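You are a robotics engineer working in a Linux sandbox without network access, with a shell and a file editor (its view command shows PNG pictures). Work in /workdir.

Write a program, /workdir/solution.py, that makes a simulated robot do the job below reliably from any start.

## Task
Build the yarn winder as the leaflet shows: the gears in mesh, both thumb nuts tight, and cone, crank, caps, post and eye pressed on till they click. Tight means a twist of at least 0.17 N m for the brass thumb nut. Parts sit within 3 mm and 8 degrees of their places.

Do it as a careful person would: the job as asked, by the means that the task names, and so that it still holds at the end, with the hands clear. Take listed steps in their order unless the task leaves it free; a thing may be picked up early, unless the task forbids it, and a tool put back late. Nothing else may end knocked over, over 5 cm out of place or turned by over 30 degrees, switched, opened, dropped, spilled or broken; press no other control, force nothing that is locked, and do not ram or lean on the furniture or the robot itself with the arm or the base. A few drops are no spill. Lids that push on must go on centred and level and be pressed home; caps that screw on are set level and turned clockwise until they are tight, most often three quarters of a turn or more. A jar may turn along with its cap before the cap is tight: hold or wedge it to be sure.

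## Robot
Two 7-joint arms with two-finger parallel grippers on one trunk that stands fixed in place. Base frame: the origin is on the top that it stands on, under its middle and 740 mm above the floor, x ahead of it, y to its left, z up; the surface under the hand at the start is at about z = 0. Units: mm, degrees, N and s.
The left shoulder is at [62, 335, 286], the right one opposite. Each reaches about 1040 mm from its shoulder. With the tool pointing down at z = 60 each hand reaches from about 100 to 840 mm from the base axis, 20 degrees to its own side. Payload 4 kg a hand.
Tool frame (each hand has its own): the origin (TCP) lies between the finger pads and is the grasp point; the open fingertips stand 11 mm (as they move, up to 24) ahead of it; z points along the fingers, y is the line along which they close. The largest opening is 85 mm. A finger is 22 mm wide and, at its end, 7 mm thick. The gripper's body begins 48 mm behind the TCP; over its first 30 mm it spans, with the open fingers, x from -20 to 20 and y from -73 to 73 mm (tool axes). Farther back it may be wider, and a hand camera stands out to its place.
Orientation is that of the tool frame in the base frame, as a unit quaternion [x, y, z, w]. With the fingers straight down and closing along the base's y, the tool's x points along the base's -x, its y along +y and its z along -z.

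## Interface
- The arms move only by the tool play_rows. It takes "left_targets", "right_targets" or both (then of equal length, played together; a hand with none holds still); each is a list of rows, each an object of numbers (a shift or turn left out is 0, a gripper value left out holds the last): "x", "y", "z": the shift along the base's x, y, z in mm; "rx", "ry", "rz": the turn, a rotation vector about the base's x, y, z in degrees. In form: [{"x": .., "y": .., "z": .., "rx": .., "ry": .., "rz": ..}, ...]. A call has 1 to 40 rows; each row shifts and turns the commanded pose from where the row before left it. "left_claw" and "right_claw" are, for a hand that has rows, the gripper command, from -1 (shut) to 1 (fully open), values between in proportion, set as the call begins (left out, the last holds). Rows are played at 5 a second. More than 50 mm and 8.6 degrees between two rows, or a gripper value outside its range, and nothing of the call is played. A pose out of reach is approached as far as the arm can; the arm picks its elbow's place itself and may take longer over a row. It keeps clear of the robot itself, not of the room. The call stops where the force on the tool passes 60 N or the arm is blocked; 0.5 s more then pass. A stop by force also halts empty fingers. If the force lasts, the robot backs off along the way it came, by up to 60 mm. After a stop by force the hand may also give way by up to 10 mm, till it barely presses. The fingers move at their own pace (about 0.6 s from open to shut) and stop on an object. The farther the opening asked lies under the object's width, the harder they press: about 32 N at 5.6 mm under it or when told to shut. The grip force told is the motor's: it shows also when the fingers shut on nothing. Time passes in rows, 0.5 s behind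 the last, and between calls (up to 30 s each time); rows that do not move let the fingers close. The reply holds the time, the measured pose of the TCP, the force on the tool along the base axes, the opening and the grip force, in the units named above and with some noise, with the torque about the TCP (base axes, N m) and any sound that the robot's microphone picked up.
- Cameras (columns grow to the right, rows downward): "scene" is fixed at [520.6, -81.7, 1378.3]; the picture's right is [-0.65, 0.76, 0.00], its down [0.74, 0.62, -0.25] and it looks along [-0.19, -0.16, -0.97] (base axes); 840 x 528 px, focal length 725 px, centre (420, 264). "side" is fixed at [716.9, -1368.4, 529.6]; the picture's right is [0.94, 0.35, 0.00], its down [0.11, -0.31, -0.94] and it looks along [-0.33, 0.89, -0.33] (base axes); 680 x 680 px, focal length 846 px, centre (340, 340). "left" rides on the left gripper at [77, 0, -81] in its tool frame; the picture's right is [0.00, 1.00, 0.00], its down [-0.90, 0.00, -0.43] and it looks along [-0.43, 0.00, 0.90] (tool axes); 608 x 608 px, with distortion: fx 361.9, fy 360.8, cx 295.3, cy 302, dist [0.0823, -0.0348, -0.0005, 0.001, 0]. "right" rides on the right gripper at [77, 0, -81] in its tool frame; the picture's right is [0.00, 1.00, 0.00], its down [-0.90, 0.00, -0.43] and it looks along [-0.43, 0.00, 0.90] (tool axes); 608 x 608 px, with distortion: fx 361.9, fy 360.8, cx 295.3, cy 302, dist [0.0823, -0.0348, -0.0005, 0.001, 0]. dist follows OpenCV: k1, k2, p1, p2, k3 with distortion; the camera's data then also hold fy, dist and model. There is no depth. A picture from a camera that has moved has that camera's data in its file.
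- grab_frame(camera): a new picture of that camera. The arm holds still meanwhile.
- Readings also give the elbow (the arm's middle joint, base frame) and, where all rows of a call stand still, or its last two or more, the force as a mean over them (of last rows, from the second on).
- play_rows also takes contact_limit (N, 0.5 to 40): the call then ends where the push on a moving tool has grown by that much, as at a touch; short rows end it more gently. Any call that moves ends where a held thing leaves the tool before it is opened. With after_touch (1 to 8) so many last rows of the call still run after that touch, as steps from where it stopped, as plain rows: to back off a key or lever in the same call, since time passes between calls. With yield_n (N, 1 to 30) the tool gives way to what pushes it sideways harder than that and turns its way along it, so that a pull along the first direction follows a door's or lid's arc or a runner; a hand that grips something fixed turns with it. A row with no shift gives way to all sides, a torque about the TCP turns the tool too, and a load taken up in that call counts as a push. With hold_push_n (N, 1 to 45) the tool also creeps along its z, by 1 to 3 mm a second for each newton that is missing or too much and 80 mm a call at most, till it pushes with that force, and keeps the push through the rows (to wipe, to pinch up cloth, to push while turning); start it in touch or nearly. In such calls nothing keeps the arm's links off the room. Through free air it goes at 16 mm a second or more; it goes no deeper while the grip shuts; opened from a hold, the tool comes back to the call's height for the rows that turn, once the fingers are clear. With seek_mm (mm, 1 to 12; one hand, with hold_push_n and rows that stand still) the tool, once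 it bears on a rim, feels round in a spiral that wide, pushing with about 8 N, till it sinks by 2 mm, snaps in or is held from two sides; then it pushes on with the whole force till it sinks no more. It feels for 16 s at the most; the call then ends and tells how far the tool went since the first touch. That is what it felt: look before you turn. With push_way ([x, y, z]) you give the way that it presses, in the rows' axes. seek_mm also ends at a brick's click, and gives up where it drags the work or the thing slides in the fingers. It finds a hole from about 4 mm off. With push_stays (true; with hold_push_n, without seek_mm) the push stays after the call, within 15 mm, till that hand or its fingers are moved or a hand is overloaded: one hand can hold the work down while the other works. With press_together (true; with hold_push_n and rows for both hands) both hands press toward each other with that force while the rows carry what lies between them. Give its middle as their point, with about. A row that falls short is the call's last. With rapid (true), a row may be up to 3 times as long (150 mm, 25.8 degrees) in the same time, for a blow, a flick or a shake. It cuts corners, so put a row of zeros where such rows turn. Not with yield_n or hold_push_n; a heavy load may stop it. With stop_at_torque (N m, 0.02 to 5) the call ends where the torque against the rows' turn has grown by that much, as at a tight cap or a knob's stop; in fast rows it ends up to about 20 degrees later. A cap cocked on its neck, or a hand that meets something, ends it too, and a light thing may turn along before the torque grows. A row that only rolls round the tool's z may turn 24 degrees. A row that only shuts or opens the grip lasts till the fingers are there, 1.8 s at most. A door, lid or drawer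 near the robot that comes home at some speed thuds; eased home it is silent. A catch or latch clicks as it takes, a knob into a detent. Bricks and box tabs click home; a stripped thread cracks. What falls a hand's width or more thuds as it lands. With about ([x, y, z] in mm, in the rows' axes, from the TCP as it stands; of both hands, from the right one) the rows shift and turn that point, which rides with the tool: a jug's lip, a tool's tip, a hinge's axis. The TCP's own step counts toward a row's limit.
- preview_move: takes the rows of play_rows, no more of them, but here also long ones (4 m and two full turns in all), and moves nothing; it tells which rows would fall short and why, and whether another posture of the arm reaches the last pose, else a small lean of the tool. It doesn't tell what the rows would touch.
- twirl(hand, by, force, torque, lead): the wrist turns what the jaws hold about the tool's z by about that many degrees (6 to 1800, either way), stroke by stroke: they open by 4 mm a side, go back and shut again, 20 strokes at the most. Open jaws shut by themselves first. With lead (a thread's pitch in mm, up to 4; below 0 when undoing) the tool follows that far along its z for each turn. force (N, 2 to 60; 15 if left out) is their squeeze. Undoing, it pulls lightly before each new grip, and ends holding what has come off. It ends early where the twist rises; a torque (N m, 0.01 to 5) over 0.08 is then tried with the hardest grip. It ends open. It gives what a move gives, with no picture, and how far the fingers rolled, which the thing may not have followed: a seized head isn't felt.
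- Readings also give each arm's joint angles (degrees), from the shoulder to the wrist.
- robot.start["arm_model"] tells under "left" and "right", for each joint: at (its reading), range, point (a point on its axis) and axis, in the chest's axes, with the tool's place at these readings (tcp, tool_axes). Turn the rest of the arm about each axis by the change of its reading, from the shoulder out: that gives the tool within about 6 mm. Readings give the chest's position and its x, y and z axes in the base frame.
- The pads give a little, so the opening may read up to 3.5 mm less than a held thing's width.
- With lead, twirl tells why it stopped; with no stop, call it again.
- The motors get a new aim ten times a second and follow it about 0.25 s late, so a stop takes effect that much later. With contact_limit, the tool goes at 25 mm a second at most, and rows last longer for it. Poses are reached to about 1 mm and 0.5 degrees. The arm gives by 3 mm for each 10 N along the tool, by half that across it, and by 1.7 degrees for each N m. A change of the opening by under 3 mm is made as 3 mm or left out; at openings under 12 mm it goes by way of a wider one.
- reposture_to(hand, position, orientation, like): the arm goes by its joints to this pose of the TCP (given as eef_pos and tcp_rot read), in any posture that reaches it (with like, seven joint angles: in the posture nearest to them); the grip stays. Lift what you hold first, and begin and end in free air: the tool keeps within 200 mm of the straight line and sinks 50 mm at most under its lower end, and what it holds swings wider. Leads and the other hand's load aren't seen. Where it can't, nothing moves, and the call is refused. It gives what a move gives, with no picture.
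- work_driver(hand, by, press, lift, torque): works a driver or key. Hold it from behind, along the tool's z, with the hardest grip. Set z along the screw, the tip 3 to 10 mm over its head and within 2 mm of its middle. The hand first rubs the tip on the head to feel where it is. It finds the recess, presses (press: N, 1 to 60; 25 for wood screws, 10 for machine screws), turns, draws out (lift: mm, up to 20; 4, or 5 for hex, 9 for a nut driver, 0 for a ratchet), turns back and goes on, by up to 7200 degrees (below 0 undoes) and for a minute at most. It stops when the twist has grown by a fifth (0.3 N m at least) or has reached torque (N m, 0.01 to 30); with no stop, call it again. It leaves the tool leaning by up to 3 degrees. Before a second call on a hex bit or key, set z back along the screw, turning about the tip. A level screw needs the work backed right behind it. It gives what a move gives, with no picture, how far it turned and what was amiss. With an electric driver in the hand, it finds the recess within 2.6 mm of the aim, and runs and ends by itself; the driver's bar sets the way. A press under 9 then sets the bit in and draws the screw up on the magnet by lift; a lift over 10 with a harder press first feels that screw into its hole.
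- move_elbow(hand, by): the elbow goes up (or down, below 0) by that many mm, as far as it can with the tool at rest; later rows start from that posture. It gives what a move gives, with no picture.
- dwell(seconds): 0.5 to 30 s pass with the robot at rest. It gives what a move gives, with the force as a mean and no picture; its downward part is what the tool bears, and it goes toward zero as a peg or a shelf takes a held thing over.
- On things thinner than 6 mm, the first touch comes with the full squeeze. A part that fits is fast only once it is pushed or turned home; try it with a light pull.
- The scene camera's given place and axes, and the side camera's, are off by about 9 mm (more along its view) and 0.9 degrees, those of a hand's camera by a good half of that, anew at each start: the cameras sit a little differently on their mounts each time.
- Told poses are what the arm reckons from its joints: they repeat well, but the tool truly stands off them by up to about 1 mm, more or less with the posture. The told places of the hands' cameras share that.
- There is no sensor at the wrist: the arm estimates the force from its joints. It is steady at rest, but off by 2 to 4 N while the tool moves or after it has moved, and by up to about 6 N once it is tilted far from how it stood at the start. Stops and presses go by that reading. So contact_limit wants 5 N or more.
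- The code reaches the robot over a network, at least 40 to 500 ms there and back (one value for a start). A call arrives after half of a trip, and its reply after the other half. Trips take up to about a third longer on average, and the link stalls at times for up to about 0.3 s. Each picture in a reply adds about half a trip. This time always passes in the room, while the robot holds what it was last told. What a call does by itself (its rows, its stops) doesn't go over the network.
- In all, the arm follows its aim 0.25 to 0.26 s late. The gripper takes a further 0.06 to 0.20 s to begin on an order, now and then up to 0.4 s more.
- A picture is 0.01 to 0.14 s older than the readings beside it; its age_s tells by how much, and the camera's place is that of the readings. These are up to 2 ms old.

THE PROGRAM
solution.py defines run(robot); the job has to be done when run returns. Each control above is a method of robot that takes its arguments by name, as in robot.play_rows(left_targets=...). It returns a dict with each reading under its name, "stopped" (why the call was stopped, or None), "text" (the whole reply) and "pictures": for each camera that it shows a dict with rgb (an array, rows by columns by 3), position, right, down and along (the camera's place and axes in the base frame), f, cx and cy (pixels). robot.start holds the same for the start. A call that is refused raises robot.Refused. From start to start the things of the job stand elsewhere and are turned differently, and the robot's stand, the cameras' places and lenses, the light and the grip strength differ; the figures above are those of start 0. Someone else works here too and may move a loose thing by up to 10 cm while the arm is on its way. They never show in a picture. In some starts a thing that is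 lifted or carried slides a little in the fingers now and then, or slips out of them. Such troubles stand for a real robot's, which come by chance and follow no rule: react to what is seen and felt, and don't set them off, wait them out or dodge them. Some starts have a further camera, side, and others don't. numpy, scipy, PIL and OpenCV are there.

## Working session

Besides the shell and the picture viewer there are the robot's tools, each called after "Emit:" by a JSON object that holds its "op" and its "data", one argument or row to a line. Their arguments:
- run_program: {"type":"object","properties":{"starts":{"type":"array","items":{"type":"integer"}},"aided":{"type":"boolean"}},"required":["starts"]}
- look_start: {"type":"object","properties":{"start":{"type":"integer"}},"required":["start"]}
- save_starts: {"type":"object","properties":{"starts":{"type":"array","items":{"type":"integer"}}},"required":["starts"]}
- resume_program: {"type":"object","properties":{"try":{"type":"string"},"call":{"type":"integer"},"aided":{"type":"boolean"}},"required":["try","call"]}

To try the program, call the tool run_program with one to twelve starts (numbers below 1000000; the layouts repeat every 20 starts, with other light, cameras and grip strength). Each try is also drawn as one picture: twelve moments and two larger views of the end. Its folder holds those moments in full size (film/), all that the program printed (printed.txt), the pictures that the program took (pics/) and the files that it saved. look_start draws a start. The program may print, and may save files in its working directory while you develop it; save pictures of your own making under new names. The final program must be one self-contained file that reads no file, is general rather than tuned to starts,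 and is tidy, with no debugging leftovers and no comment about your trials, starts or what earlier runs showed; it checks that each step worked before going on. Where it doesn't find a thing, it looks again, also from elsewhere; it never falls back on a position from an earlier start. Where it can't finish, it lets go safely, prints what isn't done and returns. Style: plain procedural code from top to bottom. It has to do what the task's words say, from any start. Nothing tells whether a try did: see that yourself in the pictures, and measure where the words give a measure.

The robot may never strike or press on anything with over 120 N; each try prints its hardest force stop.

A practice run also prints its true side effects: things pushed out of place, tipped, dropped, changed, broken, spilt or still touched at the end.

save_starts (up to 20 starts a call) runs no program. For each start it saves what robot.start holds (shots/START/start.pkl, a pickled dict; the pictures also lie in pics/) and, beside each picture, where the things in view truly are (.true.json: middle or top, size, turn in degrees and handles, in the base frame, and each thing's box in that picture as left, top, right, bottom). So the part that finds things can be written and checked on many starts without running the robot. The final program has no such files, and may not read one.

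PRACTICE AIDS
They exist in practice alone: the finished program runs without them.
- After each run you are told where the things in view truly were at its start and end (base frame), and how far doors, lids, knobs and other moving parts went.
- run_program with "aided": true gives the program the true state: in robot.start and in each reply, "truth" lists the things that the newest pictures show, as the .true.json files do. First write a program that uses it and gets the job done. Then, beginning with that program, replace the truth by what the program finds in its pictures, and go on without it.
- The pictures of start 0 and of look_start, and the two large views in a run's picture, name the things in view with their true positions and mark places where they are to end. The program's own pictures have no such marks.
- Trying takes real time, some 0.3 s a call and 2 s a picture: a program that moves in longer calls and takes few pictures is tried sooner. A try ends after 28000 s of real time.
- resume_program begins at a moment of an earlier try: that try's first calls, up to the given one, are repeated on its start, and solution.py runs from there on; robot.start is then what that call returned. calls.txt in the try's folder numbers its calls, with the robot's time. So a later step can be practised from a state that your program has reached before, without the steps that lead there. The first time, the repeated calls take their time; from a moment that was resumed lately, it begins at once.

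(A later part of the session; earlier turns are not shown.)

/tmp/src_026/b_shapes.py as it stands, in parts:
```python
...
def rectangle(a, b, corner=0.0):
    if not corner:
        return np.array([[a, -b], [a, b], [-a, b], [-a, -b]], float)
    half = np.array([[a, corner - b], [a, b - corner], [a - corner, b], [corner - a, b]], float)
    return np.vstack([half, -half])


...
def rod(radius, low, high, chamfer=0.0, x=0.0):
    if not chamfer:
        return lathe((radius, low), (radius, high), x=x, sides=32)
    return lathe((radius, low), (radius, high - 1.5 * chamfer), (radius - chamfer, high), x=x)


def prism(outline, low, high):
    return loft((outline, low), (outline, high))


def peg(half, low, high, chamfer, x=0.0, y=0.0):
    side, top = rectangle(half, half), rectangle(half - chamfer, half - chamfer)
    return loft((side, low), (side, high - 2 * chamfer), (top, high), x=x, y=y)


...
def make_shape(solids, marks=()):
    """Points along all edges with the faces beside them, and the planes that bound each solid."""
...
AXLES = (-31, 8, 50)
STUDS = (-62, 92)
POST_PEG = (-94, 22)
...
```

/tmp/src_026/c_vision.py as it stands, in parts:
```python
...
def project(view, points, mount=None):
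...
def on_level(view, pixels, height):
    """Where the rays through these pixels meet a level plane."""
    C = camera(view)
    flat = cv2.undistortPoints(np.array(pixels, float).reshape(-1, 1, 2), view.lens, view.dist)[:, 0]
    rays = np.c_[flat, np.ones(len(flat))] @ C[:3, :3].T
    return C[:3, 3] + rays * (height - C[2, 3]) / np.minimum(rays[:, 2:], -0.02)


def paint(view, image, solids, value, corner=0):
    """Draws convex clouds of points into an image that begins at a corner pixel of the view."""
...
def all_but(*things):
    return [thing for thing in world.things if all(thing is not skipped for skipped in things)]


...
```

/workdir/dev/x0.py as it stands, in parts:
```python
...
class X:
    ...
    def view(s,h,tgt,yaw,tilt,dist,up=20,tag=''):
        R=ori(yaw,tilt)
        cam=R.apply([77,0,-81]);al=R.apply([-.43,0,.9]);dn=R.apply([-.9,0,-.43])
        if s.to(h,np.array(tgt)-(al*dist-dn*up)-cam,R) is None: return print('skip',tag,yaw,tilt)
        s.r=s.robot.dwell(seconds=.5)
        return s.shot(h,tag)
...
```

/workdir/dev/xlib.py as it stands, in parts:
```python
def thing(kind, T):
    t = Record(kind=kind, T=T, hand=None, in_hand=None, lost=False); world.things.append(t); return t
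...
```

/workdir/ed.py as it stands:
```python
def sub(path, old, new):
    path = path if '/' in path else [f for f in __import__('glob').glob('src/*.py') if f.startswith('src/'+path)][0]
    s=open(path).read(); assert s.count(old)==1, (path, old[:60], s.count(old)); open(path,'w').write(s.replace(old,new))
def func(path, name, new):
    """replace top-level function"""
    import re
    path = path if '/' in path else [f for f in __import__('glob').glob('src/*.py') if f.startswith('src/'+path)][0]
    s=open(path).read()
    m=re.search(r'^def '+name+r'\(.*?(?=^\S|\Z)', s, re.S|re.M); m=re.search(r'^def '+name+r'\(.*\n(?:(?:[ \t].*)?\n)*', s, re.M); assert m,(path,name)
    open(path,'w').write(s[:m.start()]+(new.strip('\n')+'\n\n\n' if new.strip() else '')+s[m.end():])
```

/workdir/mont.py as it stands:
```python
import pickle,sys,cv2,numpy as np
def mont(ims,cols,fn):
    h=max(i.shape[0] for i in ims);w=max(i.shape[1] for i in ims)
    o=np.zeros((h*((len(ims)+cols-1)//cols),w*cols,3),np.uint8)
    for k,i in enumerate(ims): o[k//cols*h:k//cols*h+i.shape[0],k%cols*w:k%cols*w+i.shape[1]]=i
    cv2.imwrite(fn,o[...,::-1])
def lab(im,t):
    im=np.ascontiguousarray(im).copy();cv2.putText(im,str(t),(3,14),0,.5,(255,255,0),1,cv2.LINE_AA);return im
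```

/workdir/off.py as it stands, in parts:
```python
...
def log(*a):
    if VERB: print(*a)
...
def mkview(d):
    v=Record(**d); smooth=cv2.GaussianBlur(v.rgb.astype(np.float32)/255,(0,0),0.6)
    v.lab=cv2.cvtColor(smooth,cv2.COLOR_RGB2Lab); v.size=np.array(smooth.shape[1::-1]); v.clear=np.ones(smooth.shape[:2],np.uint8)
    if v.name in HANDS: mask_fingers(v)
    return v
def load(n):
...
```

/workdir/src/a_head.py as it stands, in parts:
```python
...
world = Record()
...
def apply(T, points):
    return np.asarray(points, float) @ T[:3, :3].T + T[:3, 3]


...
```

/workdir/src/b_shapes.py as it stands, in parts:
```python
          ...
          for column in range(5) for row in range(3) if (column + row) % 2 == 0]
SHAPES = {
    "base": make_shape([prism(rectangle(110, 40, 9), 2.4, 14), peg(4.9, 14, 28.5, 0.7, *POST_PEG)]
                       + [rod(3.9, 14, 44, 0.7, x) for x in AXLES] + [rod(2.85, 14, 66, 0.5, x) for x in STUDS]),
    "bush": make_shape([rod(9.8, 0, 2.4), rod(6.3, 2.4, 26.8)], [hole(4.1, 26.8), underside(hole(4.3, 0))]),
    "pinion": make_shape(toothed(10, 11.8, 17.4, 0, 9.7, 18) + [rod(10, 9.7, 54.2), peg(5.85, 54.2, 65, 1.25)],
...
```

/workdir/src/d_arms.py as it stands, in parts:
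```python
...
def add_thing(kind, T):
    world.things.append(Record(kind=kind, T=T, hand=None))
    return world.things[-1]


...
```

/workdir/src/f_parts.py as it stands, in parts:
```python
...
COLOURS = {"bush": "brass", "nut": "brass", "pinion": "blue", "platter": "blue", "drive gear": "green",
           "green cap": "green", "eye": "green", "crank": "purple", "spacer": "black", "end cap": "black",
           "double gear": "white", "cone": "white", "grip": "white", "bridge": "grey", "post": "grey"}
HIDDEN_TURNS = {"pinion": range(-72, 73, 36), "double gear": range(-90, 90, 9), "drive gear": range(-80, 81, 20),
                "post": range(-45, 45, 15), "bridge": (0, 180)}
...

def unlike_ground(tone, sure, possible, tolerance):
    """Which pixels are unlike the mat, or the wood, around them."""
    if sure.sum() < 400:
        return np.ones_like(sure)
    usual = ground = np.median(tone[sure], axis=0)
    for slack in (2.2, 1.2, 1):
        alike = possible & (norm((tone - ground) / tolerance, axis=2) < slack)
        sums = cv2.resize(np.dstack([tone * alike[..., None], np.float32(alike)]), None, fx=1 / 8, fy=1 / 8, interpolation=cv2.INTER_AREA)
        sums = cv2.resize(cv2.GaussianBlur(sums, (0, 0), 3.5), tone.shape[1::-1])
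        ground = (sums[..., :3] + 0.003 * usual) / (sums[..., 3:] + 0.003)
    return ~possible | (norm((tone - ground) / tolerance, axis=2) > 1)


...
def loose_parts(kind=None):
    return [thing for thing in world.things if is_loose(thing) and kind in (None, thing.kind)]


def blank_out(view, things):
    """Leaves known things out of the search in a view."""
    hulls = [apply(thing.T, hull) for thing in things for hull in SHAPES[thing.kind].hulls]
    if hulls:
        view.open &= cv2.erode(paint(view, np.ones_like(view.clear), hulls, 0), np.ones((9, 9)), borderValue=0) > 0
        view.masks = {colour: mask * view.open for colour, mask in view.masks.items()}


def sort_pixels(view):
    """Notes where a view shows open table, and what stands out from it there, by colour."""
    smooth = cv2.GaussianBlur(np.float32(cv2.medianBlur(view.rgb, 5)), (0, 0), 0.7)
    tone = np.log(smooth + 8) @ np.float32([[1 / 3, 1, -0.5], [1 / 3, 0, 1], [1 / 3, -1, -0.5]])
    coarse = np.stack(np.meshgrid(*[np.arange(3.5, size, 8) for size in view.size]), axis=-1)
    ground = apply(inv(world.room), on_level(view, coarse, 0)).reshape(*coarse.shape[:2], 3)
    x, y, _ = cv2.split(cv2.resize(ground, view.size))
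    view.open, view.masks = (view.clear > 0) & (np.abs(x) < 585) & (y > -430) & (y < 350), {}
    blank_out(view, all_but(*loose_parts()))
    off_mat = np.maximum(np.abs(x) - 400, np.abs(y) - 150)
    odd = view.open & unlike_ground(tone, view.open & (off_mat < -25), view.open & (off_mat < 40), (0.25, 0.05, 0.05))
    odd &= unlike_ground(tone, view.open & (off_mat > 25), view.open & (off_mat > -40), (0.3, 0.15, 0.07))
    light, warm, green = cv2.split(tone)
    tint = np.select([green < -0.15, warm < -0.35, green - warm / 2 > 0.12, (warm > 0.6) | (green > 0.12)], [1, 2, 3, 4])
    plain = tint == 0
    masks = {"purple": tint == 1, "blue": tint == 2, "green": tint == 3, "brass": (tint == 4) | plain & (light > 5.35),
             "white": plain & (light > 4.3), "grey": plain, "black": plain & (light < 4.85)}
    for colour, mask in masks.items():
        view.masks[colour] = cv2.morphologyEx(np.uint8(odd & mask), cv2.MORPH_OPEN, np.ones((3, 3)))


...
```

```bash
cd /workdir && cat src/h_handle.py src/i_build.py
```

```text
# ---------------------------------------------------------------- taking and setting down

def reach(hand, goal, width=None, work=None):
    """Travels to a pose; where that fails, the pose of the work there is not planned again."""
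    if not travel(hand, goal, width):
        world.barred.append((hand, goal if work is None else work))
        raise Setback(f"the {hand} arm found no way")


def grip(part, hand, grasp):
    """Goes in along the fingers and shuts them on a part."""
    goal, before = part.T @ grasp.G, tool(hand)
    go_straight(hand, goal, contact_limit=10)
    if is_at(hand, goal):
        set_jaws(hand, 0)
    log("grip", part.kind, hand, "tilt", grasp.tilt, step_between(goal, tool(hand)), readings(hand))  #D
    if not -4 < opening(hand) - grasp.hold.width < 3:
        set_jaws(hand, grasp.hold.width + GAP)
        go_straight(hand, before)
        world.barred.append((hand, goal))
        raise Setback(f"the grip on the {part.kind} failed")
    in_hand = inv(tool(hand)) @ part.T
    part.in_hand = pose((0, -apply(in_hand, grasp.hold.point)[1], 0)) @ in_hand
    part.hand, part.width, part.grasp, part.attitude = hand, grasp.hold.width, grasp, attitude_of(part.T)


def take(part, hand, grasp):
    """Looks at a part from close by, grips it and lifts it. Leaves it if it stands other than was planned for."""
    distance, planned = stand_off(part.kind, grasp), part.T @ grasp.G
    reach(hand, backed(planned, distance), grasp.hold.width + GAP, planned)
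    view = photograph(hand)
    look_at_loose_part(part, view)
    keep("take_" + part.kind, view, part.T[:3, 3], 150, 2)  #D
    if norm(step_between(planned, part.T @ grasp.G)) > 9:
        return False
    go_straight(hand, backed(part.T @ grasp.G, distance - 12), grasp.hold.width + GAP)
    grip(part, hand, grasp)
    go_straight(hand, raised(tool(hand), 35))
    return True


def look_at_held_part(part, view):
    """Measures how a part sits in the fingers, where it may have slid or swung."""
    frame, reaches = view.tool @ pose(apply(part.in_hand, part.grasp.hold.point)), (9, 5, 3, 2, 1.5)
    fits = [fit_thing(part, [view], (1.5, 0.4, 0.3, 0, 0, 2), frame=frame, reaches=reaches[skip:]) for skip in (0, 2)]
    T, score = max(fits, key=lambda fit: fit[1])
    first = step_between(part.in_hand, inv(view.tool) @ T), score  #D
    best = needed = score * (1.35 if norm(T[:3, 3] - part.T[:3, 3]) < 2 else 1.1)
    for slide, swing in ((0, 0), (4, 0), (-4, 0), (0, 8), (0, -8), (0, 18), (0, -18), (9, 0)):
        start = frame @ pose((0, 0, slide), (0, swing, 0)) @ inv(frame) @ part.T
        other, other_score = fit_thing(part, [view], (3, 0.4, 3, 0, 6, 5), start, frame=frame, reaches=reaches)
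        if not slide and not swing: second = step_between(part.in_hand, inv(view.tool) @ other), other_score  #D
        other_score -= 0.006 * np.degrees(np.arccos(min(other[:3, 2] @ part.T[:3, 2], 1)))
        if other_score > best:
            T, best = other, other_score
    log("in hand", part.kind, first[0], "%.2f" % first[1], *(["USED", step_between(part.in_hand, inv(view.tool) @ T), "%.2f" % best] if best > needed else ["loose %.2f" % second[1]]))  #D
    part.T, part.in_hand = T, inv(view.tool) @ T


def let_go(part, gap=GAP):
    hand, part.hand = part.hand, None
    set_jaws(hand, part.width + gap)


def set_down(part, T):
    """Brings a held part to rest on the table at pose T."""
    hand, let_go_at = part.hand, release(part.kind, T, part.grasp.G, part.width)
    reach(hand, raised(let_go_at, 30) @ inv(part.in_hand), work=let_go_at @ part.grasp.G)
    view = photograph(hand)
    look_at_held_part(part, view)
    keep("down_" + part.kind, view, part.T[:3, 3], 150, 2)  #D
    goal = let_go_at @ inv(part.in_hand)
    goal = raised(goal, max(2.5 - above_table(hand_boxes(part.width), goal), 0))
    go_straight(hand, raised(goal, 8))
    go_straight(hand, raised(goal, -2), pace=3, contact_limit=5)
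    log("set down", part.kind, step_between(T, part.T), readings(hand))  #D
    let_go(part)
    part.T = T
    go_straight(hand, backed(tool(hand), stand_off(part.kind, part.grasp)))


def put_aside(part):
    """Sets a held part down at a free place: upright if its grasp allows, else as it lay."""
    for attitude in (np.eye(4), part.attitude):
        for T in itertools.islice(places_to_set_down(part, part.hand, part.grasp, attitude), 6):
            if travel(part.hand, raised(release(part.kind, T, part.grasp.G, part.width), 30) @ inv(part.in_hand)):
                return set_down(part, T)
    raise Setback(f"there is no place to set the {part.kind} down")


def move_to_better_place(part):
    """Stands a part up in good reach, or else clears a neighbour away from it."""
    plan = detour_plan(part)
    for other in [] if plan else parts_in_the_way(part):
        plan = detour_plan(other)
        if plan:
            part = other
            break
    if not plan:
        world.barred = []
        raise Setback(f"no hand can get at the {part.kind}")
    hand, grasp, T = plan
    log("detour", part.kind, hand, grasp.tilt, fmt(part.T), "to", fmt(T))  #D
    if take(part, hand, grasp):
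        set_down(part, T)


def fetch(step):
    """Gets a part for the step into a hand that can build it in."""
    for _ in range(8):
        seat_costs = {}
        plans = [direct_plan(step, part, part.T, seat_costs) + (part,) for part in loose_parts(step.kind)]
        cost, hand, grasp, part = min(plans, key=lambda plan: plan[0])
        if cost == np.inf:
            move_to_better_place(part)
        elif take(part, hand, grasp):
            return part
    raise Setback(f"the {step.kind} could not be brought to hand")
# ---------------------------------------------------------------- building

def make_step(name, kind, on, place, entry, fit="loose", alike=15, turns=(), sweep=0):
    """A step of the leaflet.

    entry: the height over its seat where the part meets what takes it. alike: the turn after which it looks the same.
    turns: the turns to try where it stops short. sweep: how far the hand has to turn with it.
    """
    rest = {"loose": 2, "socket": 2, "thread": 8, "click": 4}[fit]
    return Record(name=name, kind=kind, on=on, place=pose(place), entry=entry, fit=fit, alike=alike, turns=turns,
                  sweep=sweep, rest=rest)


MESH, SQUARE = (6, -6, 12, -12, 18), (5, -5)
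STEPS = [
    make_step("first bush", "bush", "base", (AXLES[0], 0, 14), 30),
    make_step("second bush", "bush", "base", (AXLES[1], 0, 14), 30),
    make_step("third bush", "bush", "base", (AXLES[2], 0, 14), 30),
    make_step("pinion", "pinion", "base", (AXLES[0], 0, 16.9), 27, alike=180),
    make_step("double gear", "double gear", "base", (AXLES[1], 0, 16.9), 27, alike=180, turns=MESH),
    make_step("drive gear", "drive gear", "base", (AXLES[2], 0, 16.9), 27, alike=180, turns=MESH),
    make_step("first spacer", "spacer", "base", (STUDS[0], 0, 14), 52),
    make_step("second spacer", "spacer", "base", (STUDS[1], 0, 14), 52),
    make_step("bridge", "bridge", "base", (15, 0, 46), 36, alike=360, turns=(1, -1, 0)),
    make_step("first nut", "nut", "base", (STUDS[0], 0, 54), 12, "thread", sweep=72),
    make_step("second nut", "nut", "base", (STUDS[1], 0, 54), 12, "thread", sweep=72),
    make_step("platter", "platter", "pinion", (0, 0, 55), 10, "socket", turns=range(-10, -101, -10), sweep=100),
    make_step("cone", "cone", "platter", (0, 0, 11), 16, "click"),
    make_step("green cap", "green cap", "cone", (0, 0, 70), 8, "click"),
    make_step("crank", "crank", "drive gear", (0, 0, 55), 10, "click", 360, (10, -10, 20, -20, 32, -32, 45)),
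    make_step("grip", "grip", "crank", (CRANK_PIN, 0, 13), 32),
    make_step("end cap", "end cap", "crank", (CRANK_PIN, 0, 37.5), 7.5, "click"),
    make_step("post", "post", "base", (*POST_PEG, 14), 14.5, "click", 90, SQUARE),
    make_step("eye", "eye", "post", (0, 0, 91.7), 9.3, "click", 180, SQUARE),
]
TURNING = ("pinion", "double gear", "drive gear", "crank", "grip", "end cap")


def step_for(kind):
    return next(step for step in STEPS if step.kind == kind)


def move_built(name, motion):
    """Moves a built part on the map, with all that sits on it."""
    world.built[name].T = motion @ world.built[name].T
    for step in STEPS:
        if step.on == name and step.name in world.built:
            move_built(step.name, motion)


def fit_winder(view, start, reaches=(8, 5, 3, 2, 1.5)):
    """Fits the parts that don't turn, from a start pose of the base. Returns the pose and the score."""
    things = [thing for thing in world.built.values() if thing.kind not in TURNING]
    moved = [Record(kind=thing.kind, T=start @ inv(world.base.T) @ thing.T) for thing in things]
    motion, score = fit_edges(moved, [view], (3, 3, 0, 0, 0, 1.5), reaches, others=all_but(*things))
    return motion @ start, score


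def look_at_winder(view):
    """Follows the winder, which stands loose, by the edges of what is built so far."""
    T, score = fit_winder(view, world.base.T)
    if score < 0.42:
        starts = [world.base.T @ pose((x, y, 0)) for x, y in itertools.product((-6, 0, 6), repeat=2)]
        T, score = max([fit_winder(view, start) for start in starts], key=lambda fit: fit[1])
    log("winder", step_between(world.base.T, T), "%.2f" % score)  #D
    if score < 0.25:
        keep("lost_winder", view, None, 304, 1)  #D
        world.winder_lost = True
        raise Setback("the winder is not where it was")
    move_built("base", T @ inv(world.base.T))


def find_winder():
    """Finds the winder again after it has been moved."""
    views = []
    for _ in range(5):
        view = look_down(world.base.T[:3, 3], 250, lambda view: novelty(view, views))
        if view:
            views.append(view)
            rough = spot_base(view)[1]
            starts = [rough @ pose((x, y, 0)) for x in range(-24, 25, 8) for y in (-6, 0, 6)]
            T, score = max([fit_winder(view, start) for start in starts], key=lambda fit: fit[1])
            log("find winder", fmt(T), score)  #D
            if score > 0.4:
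                move_built("base", T @ inv(world.base.T))
                world.winder_lost = False
                return
    raise Setback("the winder was not found again")


def look_at_support(step, view):
    """Measures the part that takes the next one, which has some play and may have turned."""
    if step.on in ("base", "pinion"):
        return
    thing = world.built[step.on]
    turns = {"drive gear": range(-8, 9, 4), "crank": range(-30, 31, 5)}.get(step.on, [0])
    fits = [fit_thing(thing, [view], (0.15, 0.15, 0, 0, 0, 8 * (len(turns) > 1)), thing.T @ spin(turn)) for turn in turns]
    T, score = max(fits, key=lambda fit: fit[1] - 0.001 * abs(step_between(thing.T, fit[0])[5]))
    log("support", step.on, step_between(thing.T, T), [round(float(f[1]), 2) for f in fits])  #D
    if score > 0.25 and norm(T[:3, 3] - thing.T[:3, 3]) < 2.5:
        move_built(step.on, T @ inv(thing.T))


def height_over(part, seat):
    return part.T[2, 3] - seat[2, 3]


def line_up(part, step):
    """Brings a held part just over its seat, by a picture of both. Returns the seat."""
    hand = part.hand
    cost, turn = best_seat(hand, step, inv(part.in_hand), part.width, obstacles(part))
    if cost == np.inf:
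        raise Setback(f"the {part.kind} can't be put in as it is held")
    for _ in range(3):
        goal = seat_of(step) @ spin(turn) @ inv(part.in_hand)
        reach(hand, raised(goal, step.entry + 14), work=goal)
        view = photograph(hand)
        look_at_held_part(part, view)
        look_at_winder(view)
        look_at_support(step, view)
        keep("line_" + part.kind, view, part.T[:3, 3], 200, 2)  #D
        seat = seat_of(step) @ spin(turn)
        if norm(step_between(goal, seat @ inv(part.in_hand))) < 7:
            break
    go_straight(hand, raised(seat, step.entry + 3) @ inv(part.in_hand))
    log("hover", step_between(seat, part.T), readings(hand))  #D
    return seat


def push(hand, force, steps=still(4), **options):
    play(hand, steps, hold_push_n=force, push_way=[0, 0, -1], **options)
    log("push", force, options, readings(hand), said()[-60:])  #D


def work_down(part, step, seat):
    """Lowers a part, feeling and turning where it stops short. Tells whether it got in."""
    hand = part.hand
    go_straight(hand, raised(seat, -2) @ inv(part.in_hand), pace=4, contact_limit=7)
    log("lower", step_between(seat, part.T), readings(hand))  #D
    stuck_at = height_over(part, seat) if step.fit == "socket" and height_over(part, seat) > step.entry - 2 else np.inf
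    for turn in (*step.turns, None):
        if step.rest < height_over(part, seat) < stuck_at - 1.2:
            before = height_over(part, seat)
            push(hand, 8, seek_mm=3)
            log("sought", step_between(seat, part.T))  #D
            stuck_at = height_over(part, seat)
            if stuck_at < before - 2:
                seat = pose((part.T[:3, 3] - seat[:3, 3]) * (1, 1, 0)) @ seat
        if height_over(part, seat) <= min(step.rest + 3, step.entry - 3) or turn is None:
            break
        goal = raised(seat @ spin(turn), height_over(part, seat)) @ inv(part.in_hand)
        poses = [tool(hand)] + line(tool(hand), goal, 10, 5.5)
        push(hand, 4, [step_between(a, b) for a, b in zip(poses, poses[1:])])
        log("twist", turn, step_between(seat, part.T))  #D
    return height_over(part, seat) <= min(step.rest + 3, step.entry - 3)


def lift_off(part, step, seat):
    go_straight(part.hand, raised(tool(part.hand), step.entry + 10 - height_over(part, seat)), pace=8)


def put_on(part, step):
    """Gets a held part onto what takes it. Returns its seat, turned as the part is."""
    for _ in range(4):
        seat = line_up(part, step)
        if work_down(part, step, seat) or has_clicked(step):
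            return seat @ spin(heading((inv(seat) @ part.T)[:3, 0]))
        lift_off(part, step, seat)
    raise Setback(f"the {step.name} would not go on")


def has_clicked(step):
    return step.fit == "click" and world.click_heard


def press_till_click(part, hand):
    """Presses on the top of a part with the shut fingers, harder and harder."""
    above, corners = tool(hand), SHAPES[part.kind].corners
    top = apply(part.T, (0, 0, corners[norm(corners[:, :2], axis=1) < 20, 2].max()))
    goal = pose(top - above[:3, 3]) @ raised(above, fingertip(0))
    set_jaws(hand, 0)
    go_straight(hand, raised(goal, 6))
    go_straight(hand, raised(goal, -6), pace=4, contact_limit=7)
    for force in (26, 35, 44):
        if not world.click_heard:
            push(hand, force)
            log("pressed", step_between(goal, tool(hand)))  #D
    go_straight(hand, above)
    set_jaws(hand, part.width + 8)


def screw_down(part, step, seat):
    """Turns a nut clockwise, stroke by stroke, till it takes the twist asked for. Tells whether it did."""
    hand, stops = part.hand, []
    home = raised(seat, 1) @ inv(part.in_hand)
    part.hand = None
    for stroke in range(50):
        twist = 0.3 if stroke < 36 else 0.22
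        stopped = play(hand, still(1) + [np.r_[0, 0, 0, 0, 0, -step.sweep / 4]] * 4, 0, stop_at_torque=twist)
        stops.append("torque" in (stopped or ""))
        if stroke % 10 == 0 or stroke > 28 or stopped: log("stroke", stroke, step_between(home, tool(hand)), readings(hand))  #D
        if opening(hand) < 0.6 * part.width:
            return False
        if sum(stops[-5:]) >= 3:
            return True
        back = step_between(tool(hand), home)
        play(hand, still(1) + [back * (1, 1, 1, 1, 1, 0)] + [back * (0, 0, 0, 0, 0, 0.25)] * 4, part.width + 8)
    return False


def height_as_seen(part, step, seat, hand):
    """Lets go, draws the hand back and measures how far over its seat the part sits."""
    part.hand, part.T, world.built[step.name] = None, seat, part
    set_jaws(hand, part.width + 8)
    top = apply(raised(seat, step.entry), SHAPES[part.kind].corners)[:, 2].max()
    go_straight(hand, raised(tool(hand), max(top + 30 - tool(hand)[2, 3], 0, 45 - norm(step_between(tool(hand), seat @ part.grasp.G)[:3]))))
    view = photograph(hand)
    look_at_winder(view)
    if step.on == "crank":
        look_at_support(step, view)
    seat = part.T
    spread = (0, 0, 2, 0, 0, 0 if is_round(part.kind, seat) else 8)
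    fits = [fit_thing(part, [view], spread, raised(seat, height)) for height in np.arange(0, step.entry + 3, 3)]
    T, score = max(fits, key=lambda fit: fit[1] - 0.002 * abs(fit[0][2, 3] - seat[2, 3]))
    log("check", part.kind, step_between(seat, T), "%.2f" % score, [(e["foot_top_z"], e["yaw"], e["tilt"]) for e in view.truth or [] if norm(e["centre"] - apply(seat, SHAPES[part.kind].middle)) < 16 and part.kind.split()[-1] in e["name"]])  #D
    keep("done_" + part.kind, view, part.T[:3, 3], 200, 2)  #D
    if score < 0.15 and not has_clicked(step):
        lose(world.built.pop(step.name))
        raise Setback(f"the {step.name} is not on its seat")
    part.T = raised(T, seat[2, 3] - T[2, 3])
    return T[2, 3] - seat[2, 3]


def grip_again(part, step, hand, height):
    """Takes hold of a part that sits too high. Returns its seat."""
    seat = world.built.pop(step.name).T
    part.T = raised(seat, height)
    grip(part, hand, part.grasp)
    return seat


def put_in(part, step):
    """Builds a held part in, and checks that it sits home."""
    hand, world.click_heard = part.hand, False
    for _ in range(3):
        seat = put_on(part, step)
        if step.fit == "click" and not world.click_heard:
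            push(hand, 20)
            log("pushed", step_between(seat, part.T))  #D
        height = height_as_seen(part, step, seat, hand)
        if step.fit == "click" and not world.click_heard and height < step.entry - 2:
            press_till_click(part, hand)
            height = height_as_seen(part, step, part.T, hand)
        if has_clicked(step) or step.fit != "click" and height < 4:
            part.T = part.T @ spin(-step.alike * round(heading((inv(seat_of(step)) @ part.T)[:3, 0]) / step.alike))
            return
        lift_off(part, step, grip_again(part, step, hand, height))
    raise Setback(f"the {step.name} does not sit as it should")


def screw_in(part, step):
    """Screws a held nut down tight, and checks that it sits home."""
    hand, seat = part.hand, put_on(part, step)
    for tries_left in (2, 1, 0):
        tight = screw_down(part, step, seat)
        height = height_as_seen(part, step, seat, hand)
        if tight and height < 2.5:
            return
        if tries_left:
            seat = grip_again(part, step, hand, height)
    raise DeadEnd(f"the {step.name} does not get tight")


def tidy_up(step):
    """After a setback: frees the hands, and finds again whatever has gone astray."""
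    for hand in HANDS:
        if held_by(hand):
            put_aside(held_by(hand))
    if world.winder_lost:
        find_winder()
    if world.last_seen is not None:
        search()
    if not loose_parts(step.kind):
        world.things = all_but(*loose_parts())
        search()
    if not loose_parts(step.kind):
        raise DeadEnd(f"the {step.kind} was not found")


def build(step):
    world.barred = []
    for world.setbacks in range(16):
        try:
            tidy_up(step)
            save_state(step.name)  #D
            log("STEP", step.name, world.setbacks, "call", len(world.shots) + world.calls)  #D
            return screw_in(fetch(step), step) if step.fit == "thread" else put_in(fetch(step), step)
        except Setback as setback:
            print(f"{step.name}: {setback}")
            log("SETBACK", setback)  #D
    raise DeadEnd(f"the {step.name} could not be built in")


def clear_hands():
    for hand in HANDS:
        try:
            if held_by(hand):
                put_aside(held_by(hand))
            follow_route(hand, over(hand, tool(hand), 300, 2), 85)
        except Setback as setback:
            print(setback)


def run(robot):
    steps = list(STEPS)
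    try:
        search(set_up(robot))
        while steps:
            build(steps[0])
            del steps[0]
        print("The yarn winder is built.")
    except (Setback, DeadEnd) as reason:
        print(f"Stopped: {reason}. Not done:", ", ".join(step.name for step in steps))
    clear_hands()
```

```bash
cd /workdir && cat dev/debug.py; cat dev/drops.py
```

```text
import time as _time, pickle as _pickle
np.set_printoptions(precision=1, suppress=True, linewidth=200)
def log(*a):
    with open('log.txt','a') as f: print(f"[{world.now['time']:.0f}s c{world.calls} p{len(world.shots)}]", *a, file=f)
def fmt(T):
    return f"({T[0,3]:.1f},{T[1,3]:.1f},{T[2,3]:.1f}) yaw {heading(T[:3,0]):.1f} lean {lean(T):.1f}"
def overlay(view, things, centre=None, half=100, zoom=3):
    c = np.array([304, 304]) if centre is None else np.round(project(view, np.array(centre, float))).astype(int)
    M = np.float32([[zoom, 0, (half - c[0]) * zoom], [0, zoom, (half - c[1]) * zoom]])
    im = cv2.warpAffine(view.rgb, M, (int(2 * half * zoom), int(2 * half * zoom)), flags=cv2.INTER_CUBIC)
    if things:
        for p in visible_edges(view, things, [])[1]:
            cv2.circle(im, tuple(np.round(((p - c + half) * zoom) * 16).astype(int)), 12, (255, 0, 0), -1, cv2.LINE_AA, 4)
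    return im
def keep(name, view, centre=None, half=100, zoom=3):
    if hasattr(view, 'rec'): view.rec.tag = (name, [(t.kind, t.T.copy(), t.hand) for t in world.things], dict(world.mounts))
    cv2.imwrite(f"o{len(world.shots):03d}_{name.replace(' ','_')}.jpg", overlay(view, world.things, centre, half, zoom)[..., ::-1], [1, 92])
def readings(hand):
    r = world.now
    return f"F {r.get(hand+'_mean force', r[hand+'_ft_force'])} M {r[hand+'_torque']} w {r[hand+'_gripper_width']} g {r[hand+'_grip_force']}"
def said():
    return ' | '.join(l for l in world.now['text'].split('\n') if not l.startswith(('left_', 'right_', 'chest', 'time', 'left joints', 'right joints')))
def dump_shots():
    _pickle.dump([{k: x for k, x in vars(v).items() if k in ('name','told','lens','dist','rgb','tool','opening','tag','truth')} for v in world.shots], open('shots.pkl', 'wb'))
LIMIT = [170, 2500]
def note_shot(view, reply):
    view.truth = reply.get('truth'); view.rec = Record(**{k: x for k, x in vars(view).items() if k in ('name','told','lens','dist','rgb','tool','opening','truth')}); world.shots.append(view.rec)
    if len(world.shots) > LIMIT[0] or world.calls > LIMIT[1]: raise KeyboardInterrupt('dev budget')
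def save_state(name):
    d = {k:v for k,v in vars(world).items() if k not in('robot','shots','now','postures','first_views')}
    d['first_views'] = {n: Record(**{k: x for k, x in vars(v).items() if k in ('name','told','lens','dist','size','clear','tool','opening')}) for n, v in world.first_views.items()}
    d['count'] = len(world.shots) + world.calls
    _pickle.dump(d, open(f'state_{name.replace(" ","_")}_{world.setbacks}.pkl','wb'))
_run = run
def run(robot):
    t0 = _time.time()
    try: _run(robot)
    finally:
        log('END real %.0f cpu %.0f' % (_time.time() - t0, _time.process_time()))
        if DUMP: dump_shots()
DUMP = True
LIMIT[:] = [220, 3000]
RNG = np.random.default_rng()
DROP = []
_play_route = play_route
def play_route(hand, steps, width):
    if not DROP or not held_by(hand): return _play_route(hand, steps, width)
    k = int(RNG.uniform(*DROP) * len(steps)); DROP[:] = []
    _play_route(hand, steps[:k], None)
    part = held_by(hand); part.hand = None
    log("DROP", part.kind, k, len(steps), fmt(inv(world.base.T) @ part.T))
    play(hand, (steps[k:] + still(3))[:3], min(part.width + 25, 85))
    lose(part)
    raise Setback("dropped")
def _run(robot):
    search(set_up(robot))
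    y = world.base.T[1, 3]
    built = 9 if y < -300 else 0 if y < -180 else 6 if y < -125 else 3
    for step in STEPS[:built]: build(step)
    samples, t0 = [], _time.time()
    todo = loose_parts(); todo = [todo[i] for i in RNG.permutation(len(todo))]
    todo += [None] * 0
    for part in todo:
        if _time.time() - t0 > 1700: break
        if all(part is not t for t in world.things): continue
        try:
            world.barred = []
            ways = ways_to_take(part.kind, part.T, obstacles(part), True)
            if not ways or not take(part, *ways[0]): continue
            hand = part.hand; step = step_for(part.kind)
            near = RNG.random() < 0.5
            DROP[:] = (0.7, 1) if near else (0.15, 0.7)
            goal = raised(seat_of(step), step.entry + 20 + 30 * (ways[0][1].tilt != 0))
            for turn in RNG.permutation(range(0, 360, 45)):
                if effort(hand, [goal @ spin(turn) @ part.grasp.G], part.width, obstacles()) < np.inf: travel(hand, goal @ spin(turn) @ part.grasp.G)
            DROP[:] = []
            put_aside(part); continue
        except Setback as e:
            log("SETBACK", e)
            DROP[:] = []
            if "dropped" not in str(e) and "slipped" not in str(e): world.last_seen = None; continue
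        at, world.last_seen, found, far = world.last_seen * (1, 1, 0), None, None, []
        for k in range(3):
            view = look_down(at, 250, lambda view: np.sum(around(at, 110 + 100 * k) * shown(view)) * novelty(view, far))
            if view is None: continue
            far.append(view); keep("far_" + part.kind, view, None, 304, 1)
            known = [apply(t.T, SHAPES[t.kind].middle) for t in world.things if t.kind == part.kind] + [np.array(s["truth"]["centre"]) for s in samples if s["kind"] == part.kind]
            word = {"green cap": "cone cap", "crank": "purple crank", "cone": "yarn cone"}.get(part.kind, part.kind)
            if k == 0: log("names", [e["name"] for e in view.truth or []][-4:])
            hits = [e for e in view.truth or [] if (word in e["name"] or part.kind == "green cap" and "green" in e["name"] and "cap" in e["name"]) and all(norm(e["centre"] - c) > 8 for c in known)]
            if hits: found = hits[0]; break
        if not found: log("NOT SEEN", part.kind); continue
        close = look_around(np.array(found["centre"]))
        for view in close: keep("close_" + part.kind, view, found["centre"], 100, 2)
        log("SAMPLE", part.kind, found, apply(inv(world.base.T), found["centre"]), "moved %.0f" % norm(found["centre"][:2] - at[:2]))
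        samples.append(dict(kind=part.kind, truth=found, at=at, far=[v.rec for v in far], close=[v.rec for v in close], things=[(t.kind, t.T.copy(), not is_loose(t)) for t in world.things], mounts=dict(world.mounts), room=world.room))
        _pickle.dump([{**s, "far": [vars(v) for v in s["far"]], "close": [vars(v) for v in s["close"]]} for s in samples], open("samples.pkl", "wb"))
        add_thing("blob", pose(found["centre"]))
    clear_hands()
SHAPES["blob"] = make_shape([rod(10, -8, 10)])
DUMP = False
```

```bash
cd /workdir && cat off.py; cat > t50.py <<'E'
import pickle,numpy as np,glob
np.set_printoptions(precision=1,suppress=True,linewidth=200)
for f in sorted(glob.glob('runs/027_start*/samples.pkl')):
    S=pickle.load(open(f,'rb'))
    for i,s in enumerate(S):
        base=[T for k,T,fx in s['things'] if k=='base'][0]
        c=np.linalg.inv(base)@np.r_[s['truth']['centre'],1]
        t=s['truth']
        print(f[-14:-12],i,s['kind'],c[:3],'tilt',t['tilt'],'yaw',t['yaw'],t['foot_top_z'],len(s['far']),len(s['close']),sum(fx for k,T,fx in s['things'])-6)
print(S[0]['truth'])
E
python3 t50.py
```

```text
# offline helper: load a survey run into the world
import pickle,glob,sys,types,time,os
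src='\n\n'.join(open(f).read() for f in sorted(glob.glob('src/*.py')))+'\n'+open('dev/debug.py').read()
exec(compile(src,'sol','exec'))
from mont import mont,lab
def log(*a):
    if VERB: print(*a)
VERB=False
def keep(*a,**k): pass
RUNS={0:'019_start0',10:'019_start10',1:'020_start1',3:'020_start3',4:'020_start4',5:'020_start5',6:'020_start6',2:'021_start2',7:'021_start7',8:'021_start8',9:'021_start9',17:'021_start17',18:'021_start18',30:'021_start30'}
NAMES={'brass bush':'bush','blue pinion':'pinion','white double gear':'double gear','green drive gear':'drive gear','black spacer':'spacer','grey bridge plate':'bridge','brass thumb nut':'nut','blue platter':'platter','white yarn cone':'cone','purple crank':'crank','white crank grip':'grip','black end cap':'end cap','green cone cap':'green cap','grey guide post':'post','green yarn eye':'eye'}
def mkview(d):
    v=Record(**d); smooth=cv2.GaussianBlur(v.rgb.astype(np.float32)/255,(0,0),0.6)
    v.lab=cv2.cvtColor(smooth,cv2.COLOR_RGB2Lab); v.size=np.array(smooth.shape[1::-1]); v.clear=np.ones(smooth.shape[:2],np.uint8)
    if v.name in HANDS: mask_fingers(v)
    return v
def load(n):
    run='runs/'+RUNS.get(n,str(n)); m=pickle.load(open(run+'/meta.pkl','rb')); st=m['start']
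    vars(world).clear(); vars(world).update(now=st,mounts=m['mounts'],things=[],barred=[],clicks=0,last_hand=None,last_seen=None,built={},calls=0,shots=[])
    world.arms={h:read_arm(st,h) for h in HANDS}
    world.first_views={k:make_view(k,st['pictures'][k]) for k in ('scene',*HANDS)}
    add_thing('pole',np.eye(4))
    for h in HANDS: add_thing('foot',pose(world.arms[h].shoulder*(1,1,0)))
    world.base=world.built['base']=add_thing('base',m['base']); world.leaflet=add_thing('leaflet',np.eye(4)); lay_out_room(); world.leaflet.T=m['leaflet']; note_room()
    views=[mkview(d) for d in pickle.load(open(run+'/shots.pkl','rb')) if d['name'] in HANDS]
    truth=[]
    for v in views:
        for e in v.truth or []:
            if e['name'] in NAMES and not any(t['name']==e['name'] and norm(np.array(t['centre'])-e['centre'])<6 for t in truth): truth.append(e)
    return views,truth
41 0 crank [139.3 -40.8  23.5] tilt 0 yaw -78.0 [0.0, 45.0] 1 3 9
41 1 nut [  -9.2 -202.4    7.5] tilt 180 yaw -90.0 [0.0, 14.0] 1 3 10
41 2 end cap [78.1 54.8  7.5] tilt 0 yaw 83.0 [0.0, 13.0] 1 3 11
41 3 grip [93.1 52.7 12.5] tilt 180 yaw 107.0 [0.0, 24.0] 1 3 12
41 4 platter [-171.5  -10.9   14.5] tilt 0 yaw -72.0 [0.0, 27.0] 1 3 13
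42 0 grip [49.2 17.7 26.6] tilt 0 yaw -57.0 [14.0, 38.0] 1 3 0
42 1 nut [51.1 70.7  7.6] tilt 180 yaw 22.0 [0.0, 14.0] 1 3 1
42 2 spacer [-69.8  -9.5  30.6] tilt 0 yaw 118.0 [14.0, 46.0] 1 3 2
42 3 platter [-191.6 -129.7   14.6] tilt 0 yaw -153.0 [0.0, 27.0] 1 3 3
42 4 spacer [-48.8  23.5  22.6] tilt 90 yaw -72.0 [11.0, 33.0] 1 3 4
42 5 double gear [-189.   115.3   17.6] tilt 123 yaw -47.0 [-24.0, 59.0] 1 3 5
42 6 nut [54.1 47.7 14.6] tilt 26 yaw -108.0 [1.0, 27.0] 1 3 6
42 7 pinion [-67.9  66.5  17.6] tilt 113 yaw 137.0 [-11.0, 46.0] 1 3 7
42 8 end cap [150.3 -18.2   7.6] tilt 180 yaw -160.0 [0.0, 13.0] 1 3 8
42 9 bush [-191.7  -63.7    8.6] tilt 98 yaw 173.0 [-7.0, 24.0] 1 3 9
42 10 bush [-155.5 -186.7   14.6] tilt 0 yaw -45.0 [0.0, 27.0] 1 3 10
42 11 bush [-114.9   69.4    8.6] tilt 98 yaw -30.0 [-8.0, 24.0] 1 3 11
42 12 bridge [28.2  7.6 18.6] tilt 180 yaw 6.0 [14.0, 22.0] 1 3 12
46 0 nut [179.9 135.1   7.7] tilt 180 yaw 71.0 [0.0, 14.0] 1 3 6
46 1 nut [-55.3 -32.   21.7] tilt 0 yaw 169.0 [14.0, 28.0] 1 3 7
46 2 spacer [-23.8  62.2   8.7] tilt 90 yaw 43.0 [-2.0, 18.0] 1 3 8
46 3 end cap [319.8 149.8   7.7] tilt 180 yaw 127.0 [0.0, 13.0] 1 3 9
46 4 crank [185.6 -18.9  23.7] tilt 0 yaw -61.0 [0.0, 45.0] 1 3 10
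46 5 grip [ 707.2   74.5 -729.3] tilt 90 yaw -47.0 [-743.0, -717.0] 1 0 11
46 6 bridge [23.6 -5.6 51.7] tilt 37 yaw 170.0 [38.0, 64.0] 1 3 12
46 7 platter [-134.4  -25.3   21.7] tilt 16 yaw -174.0 [-1.0, 42.0] 1 3 13
46 8 spacer [-90.5   5.9  22.7] tilt 90 yaw -154.0 [12.0, 32.0] 1 3 14
58 0 spacer [-15.8  30.   22.5] tilt 90 yaw 170.0 [12.0, 32.0] 1 3 3
58 1 nut [-67.  -79.8   7.5] tilt 180 yaw 29.0 [0.0, 14.0] 1 3 4
58 2 bridge [15.3 31.5 19.5] tilt 2 yaw 89.0 [12.0, 27.0] 1 3 5
58 3 pinion [-64.6  22.   28.5] tilt 101 yaw -171.0 [0.0, 55.0] 1 3 6
58 4 nut [ 41.1 145.4   7.5] tilt 180 yaw 14.0 [0.0, 14.0] 1 3 7
58 5 double gear [-215.4 -112.8   19.5] tilt 0 yaw -81.0 [0.0, 37.0] 1 3 8
58 6 crank [138.2  67.3  12.5] tilt 90 yaw -77.0 [-5.0, 29.0] 1 3 9
58 7 spacer [-105.  -137.9    8.5] tilt 90 yaw -165.0 [-3.0, 19.0] 1 3 10
58 8 drive gear [49.4  0.5 57.5] tilt 3 yaw 177.0 [23.0, 92.0] 1 3 11
58 9 grip [199.8  44.2  12.5] tilt 0 yaw 37.0 [0.0, 24.0] 1 3 12
{'name': 'black spacer', 'centre': [345.0, -62.0, 22.0], 'size': [16.0, 16.0, 32.0], 'yaw': 170.0, 'tilt': 90, 'foot_top_z': [12.0, 32.0]}
```

```bash
cd /workdir && cp -r src /tmp/src_027 && cat > /tmp/e1.py <<'E'
from ed import *
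sub('b_','''SHAPES = {
    "base": make_shape([prism(rectangle(110, 40, 9), 2.4, 14), peg(4.9, 14, 28.5, 0.7, *POST_PEG)]
                       + [rod(3.9, 14, 44, 0.7, x) for x in AXLES] + [rod(2.85, 14, 66, 0.5, x) for x in STUDS]),
''','''PINS = [rod(3.9, 14, 44, 0.7, x) for x in AXLES] + [rod(2.85, 14, 66, 0.5, x) for x in STUDS]
SHAPES = {
    "base": make_shape([prism(rectangle(110, 40, 9), 2.4, 14), peg(4.9, 14, 28.5, 0.7, *POST_PEG), *PINS]),
    "pins": make_shape(PINS),
''')
func('f_parts','unlike_ground','''
def unlike_ground(tone, usable, outside, tolerance):
    """Which pixels are unlike the ground around them. outside: how far each lies beyond that sort of ground."""
    sure = usable & (outside < -25)
    if sure.sum() < 400:
        return np.ones_like(sure)
    usual = ground = np.median(tone[sure], axis=0)
    for slack in (2.2, 1.2, 1):
        alike = usable & (outside < 40) & (norm((tone - ground) / tolerance, axis=2) < slack)
        sums = np.dstack([tone * alike[..., None], np.float32(alike)])
        sums = cv2.resize(sums, None, fx=1 / 8, fy=1 / 8, interpolation=cv2.INTER_AREA)
        sums = cv2.resize(cv2.GaussianBlur(sums, (0, 0), 3.5), tone.shape[1::-1])
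        ground = (sums[..., :3] + 0.003 * usual) / (sums[..., 3:] + 0.003)
    return (outside >= 40) | (norm((tone - ground) / tolerance, axis=2) > 1)
''')
func('f_parts','blank_out','''
def beside(view, things):
    """Which pixels of a view are well clear of these things."""
    hulls = [apply(thing.T, hull) for thing in things for hull in SHAPES[thing.kind].hulls]
    image = paint(view, np.ones_like(view.clear), hulls, 0) if hulls else np.ones_like(view.clear)
    return cv2.erode(image, np.ones((9, 9)), borderValue=0) > 0


def blank_out(view, things):
    """Leaves known things out of the search in a view."""
    view.open &= beside(view, things)
    view.masks = {colour: mask * view.open for colour, mask in view.masks.items()}


def tint_of(kind):
    return TINTS.get(COLOURS.get(kind), 0) if kind != "base" else TINTS["purple"]
''')
func('f_parts','sort_pixels','''
def sort_pixels(view, over_winder=False):
    """Notes where a view may show loose parts, and what stands out from the table there, by colour."""
    smooth = cv2.GaussianBlur(np.float32(cv2.medianBlur(view.rgb, 5)), (0, 0), 0.7)
    tone = np.log(smooth + 8) @ np.float32([[1 / 3, 1, -0.5], [1 / 3, 0, 1], [1 / 3, -1, -0.5]])
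    light, warm, green = cv2.split(tone)
    view.tint = np.select([green < -0.15, warm < -0.35, green - warm / 2 > 0.12, (warm > 0.6) | (green > 0.12)],
                          list(TINTS.values()))
    coarse = np.stack(np.meshgrid(*[np.arange(3.5, size, 8) for size in view.size]), axis=-1)
    ground = apply(inv(world.room), on_level(view, coarse, 0)).reshape(*coarse.shape[:2], 3)
    x, y, _ = cv2.split(cv2.resize(ground, view.size))
    built = [*world.built.values(), Record(kind="pins", T=world.base.T)]
    table = (view.clear > 0) & (np.abs(x) < 585) & (y > -430) & (y < 350) & beside(view, all_but(*loose_parts(), *built))
    view.open = table & beside(view, built)
    off_mat = np.maximum(np.abs(x) - 400, np.abs(y) - 150)
    odd = unlike_ground(tone, view.open, off_mat, (0.25, 0.05, 0.05))
    odd &= unlike_ground(tone, view.open, -off_mat, (0.3, 0.15, 0.07))
    for tint in range(5) if over_winder else ():
        view.open |= table & (view.tint == tint) & beside(view, [thing for thing in built if tint_of(thing.kind) == tint])
    plain = view.tint == 0
    masks = {"white": plain & (light > 4.3), "grey": plain, "black": plain & (light < 4.85)}
    masks.update({colour: view.tint == tint for colour, tint in TINTS.items()})
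    masks["brass"] |= plain & (light > 5.35)
    view.masks = {colour: cv2.morphologyEx(np.uint8(view.open & odd & mask), cv2.MORPH_OPEN, np.ones((3, 3)))
                  for colour, mask in masks.items()}
''')
sub('f_parts','''HIDDEN_TURNS = {''','''TINTS = {"purple": 1, "blue": 2, "green": 3, "brass": 4}
HIDDEN_TURNS = {''')
E
python3 /tmp/e1.py && cat mont.py && cat > smp.py <<'E'
exec(open('off.py').read())
def samples():
    for f in sorted(glob.glob('runs/0*_start*/samples.pkl')):
        for i,s in enumerate(pickle.load(open(f,'rb'))):
            if len(s['close'])<2: continue
            s['id']=f.split('start')[1].split('/')[0]+'.'+str(i); yield s
def enter(s):
    vars(world).clear(); vars(world).update(mounts=s['mounts'],things=[],built={},room=s['room'],calls=0,shots=[],last_seen=s['at'],odds_of_a_fall=0.9,setbacks=1)
    for k,T,fx in s['things']:
        if k=='blob': continue
        t=add_thing(k,T)
        if k=='base': world.base=world.built['base']=t
        elif fx and k in COLOURS: world.built[k+str(len(world.things))]=t
    return [mkview(d) for d in s['far']],[mkview(d) for d in s['close']]
def crop(im,view,p,half,size=200):
    c=project(view,np.array(p,float)); z=size/2/half
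    return cv2.warpAffine(im,np.float32([[z,0,(half-c[0])*z],[0,z,(half-c[1])*z]]),(size,size),flags=cv2.INTER_AREA)
E
cat > t51.py <<'E'
exec(open('smp.py').read())
ims=[]
for s in samples():
    if s['id'] not in sys.argv[1:]: continue
    far,close=enter(s)
    for v in close:
        sort_pixels(v,True); blank_out(v,loose_parts())
        half=SHAPES[s['kind']].radius*2.2+30
        m=np.dstack([v.masks[COLOURS[s['kind']]]*255,v.open*np.uint8(90),v.open*np.uint8(90)]).astype(np.uint8)
        ims+=[crop(v.rgb,v,s['truth']['centre'],half),crop(m,v,s['truth']['centre'],half)]
cv2.imwrite('v/a.png',np.vstack([np.hstack(ims[i:i+6]) for i in range(0,len(ims),6)])[...,::-1])
E
python3 t51.py 42.0 42.2 42.4 42.6 46.1 46.6 58.2
```

```text
import pickle,sys,cv2,numpy as np
def mont(ims,cols,fn):
    h=max(i.shape[0] for i in ims);w=max(i.shape[1] for i in ims)
    o=np.zeros((h*((len(ims)+cols-1)//cols),w*cols,3),np.uint8)
    for k,i in enumerate(ims): o[k//cols*h:k//cols*h+i.shape[0],k%cols*w:k%cols*w+i.shape[1]]=i
    cv2.imwrite(fn,o[...,::-1])
def lab(im,t):
    im=np.ascontiguousarray(im).copy();cv2.putText(im,str(t),(3,14),0,.5,(255,255,0),1,cv2.LINE_AA);return im
```

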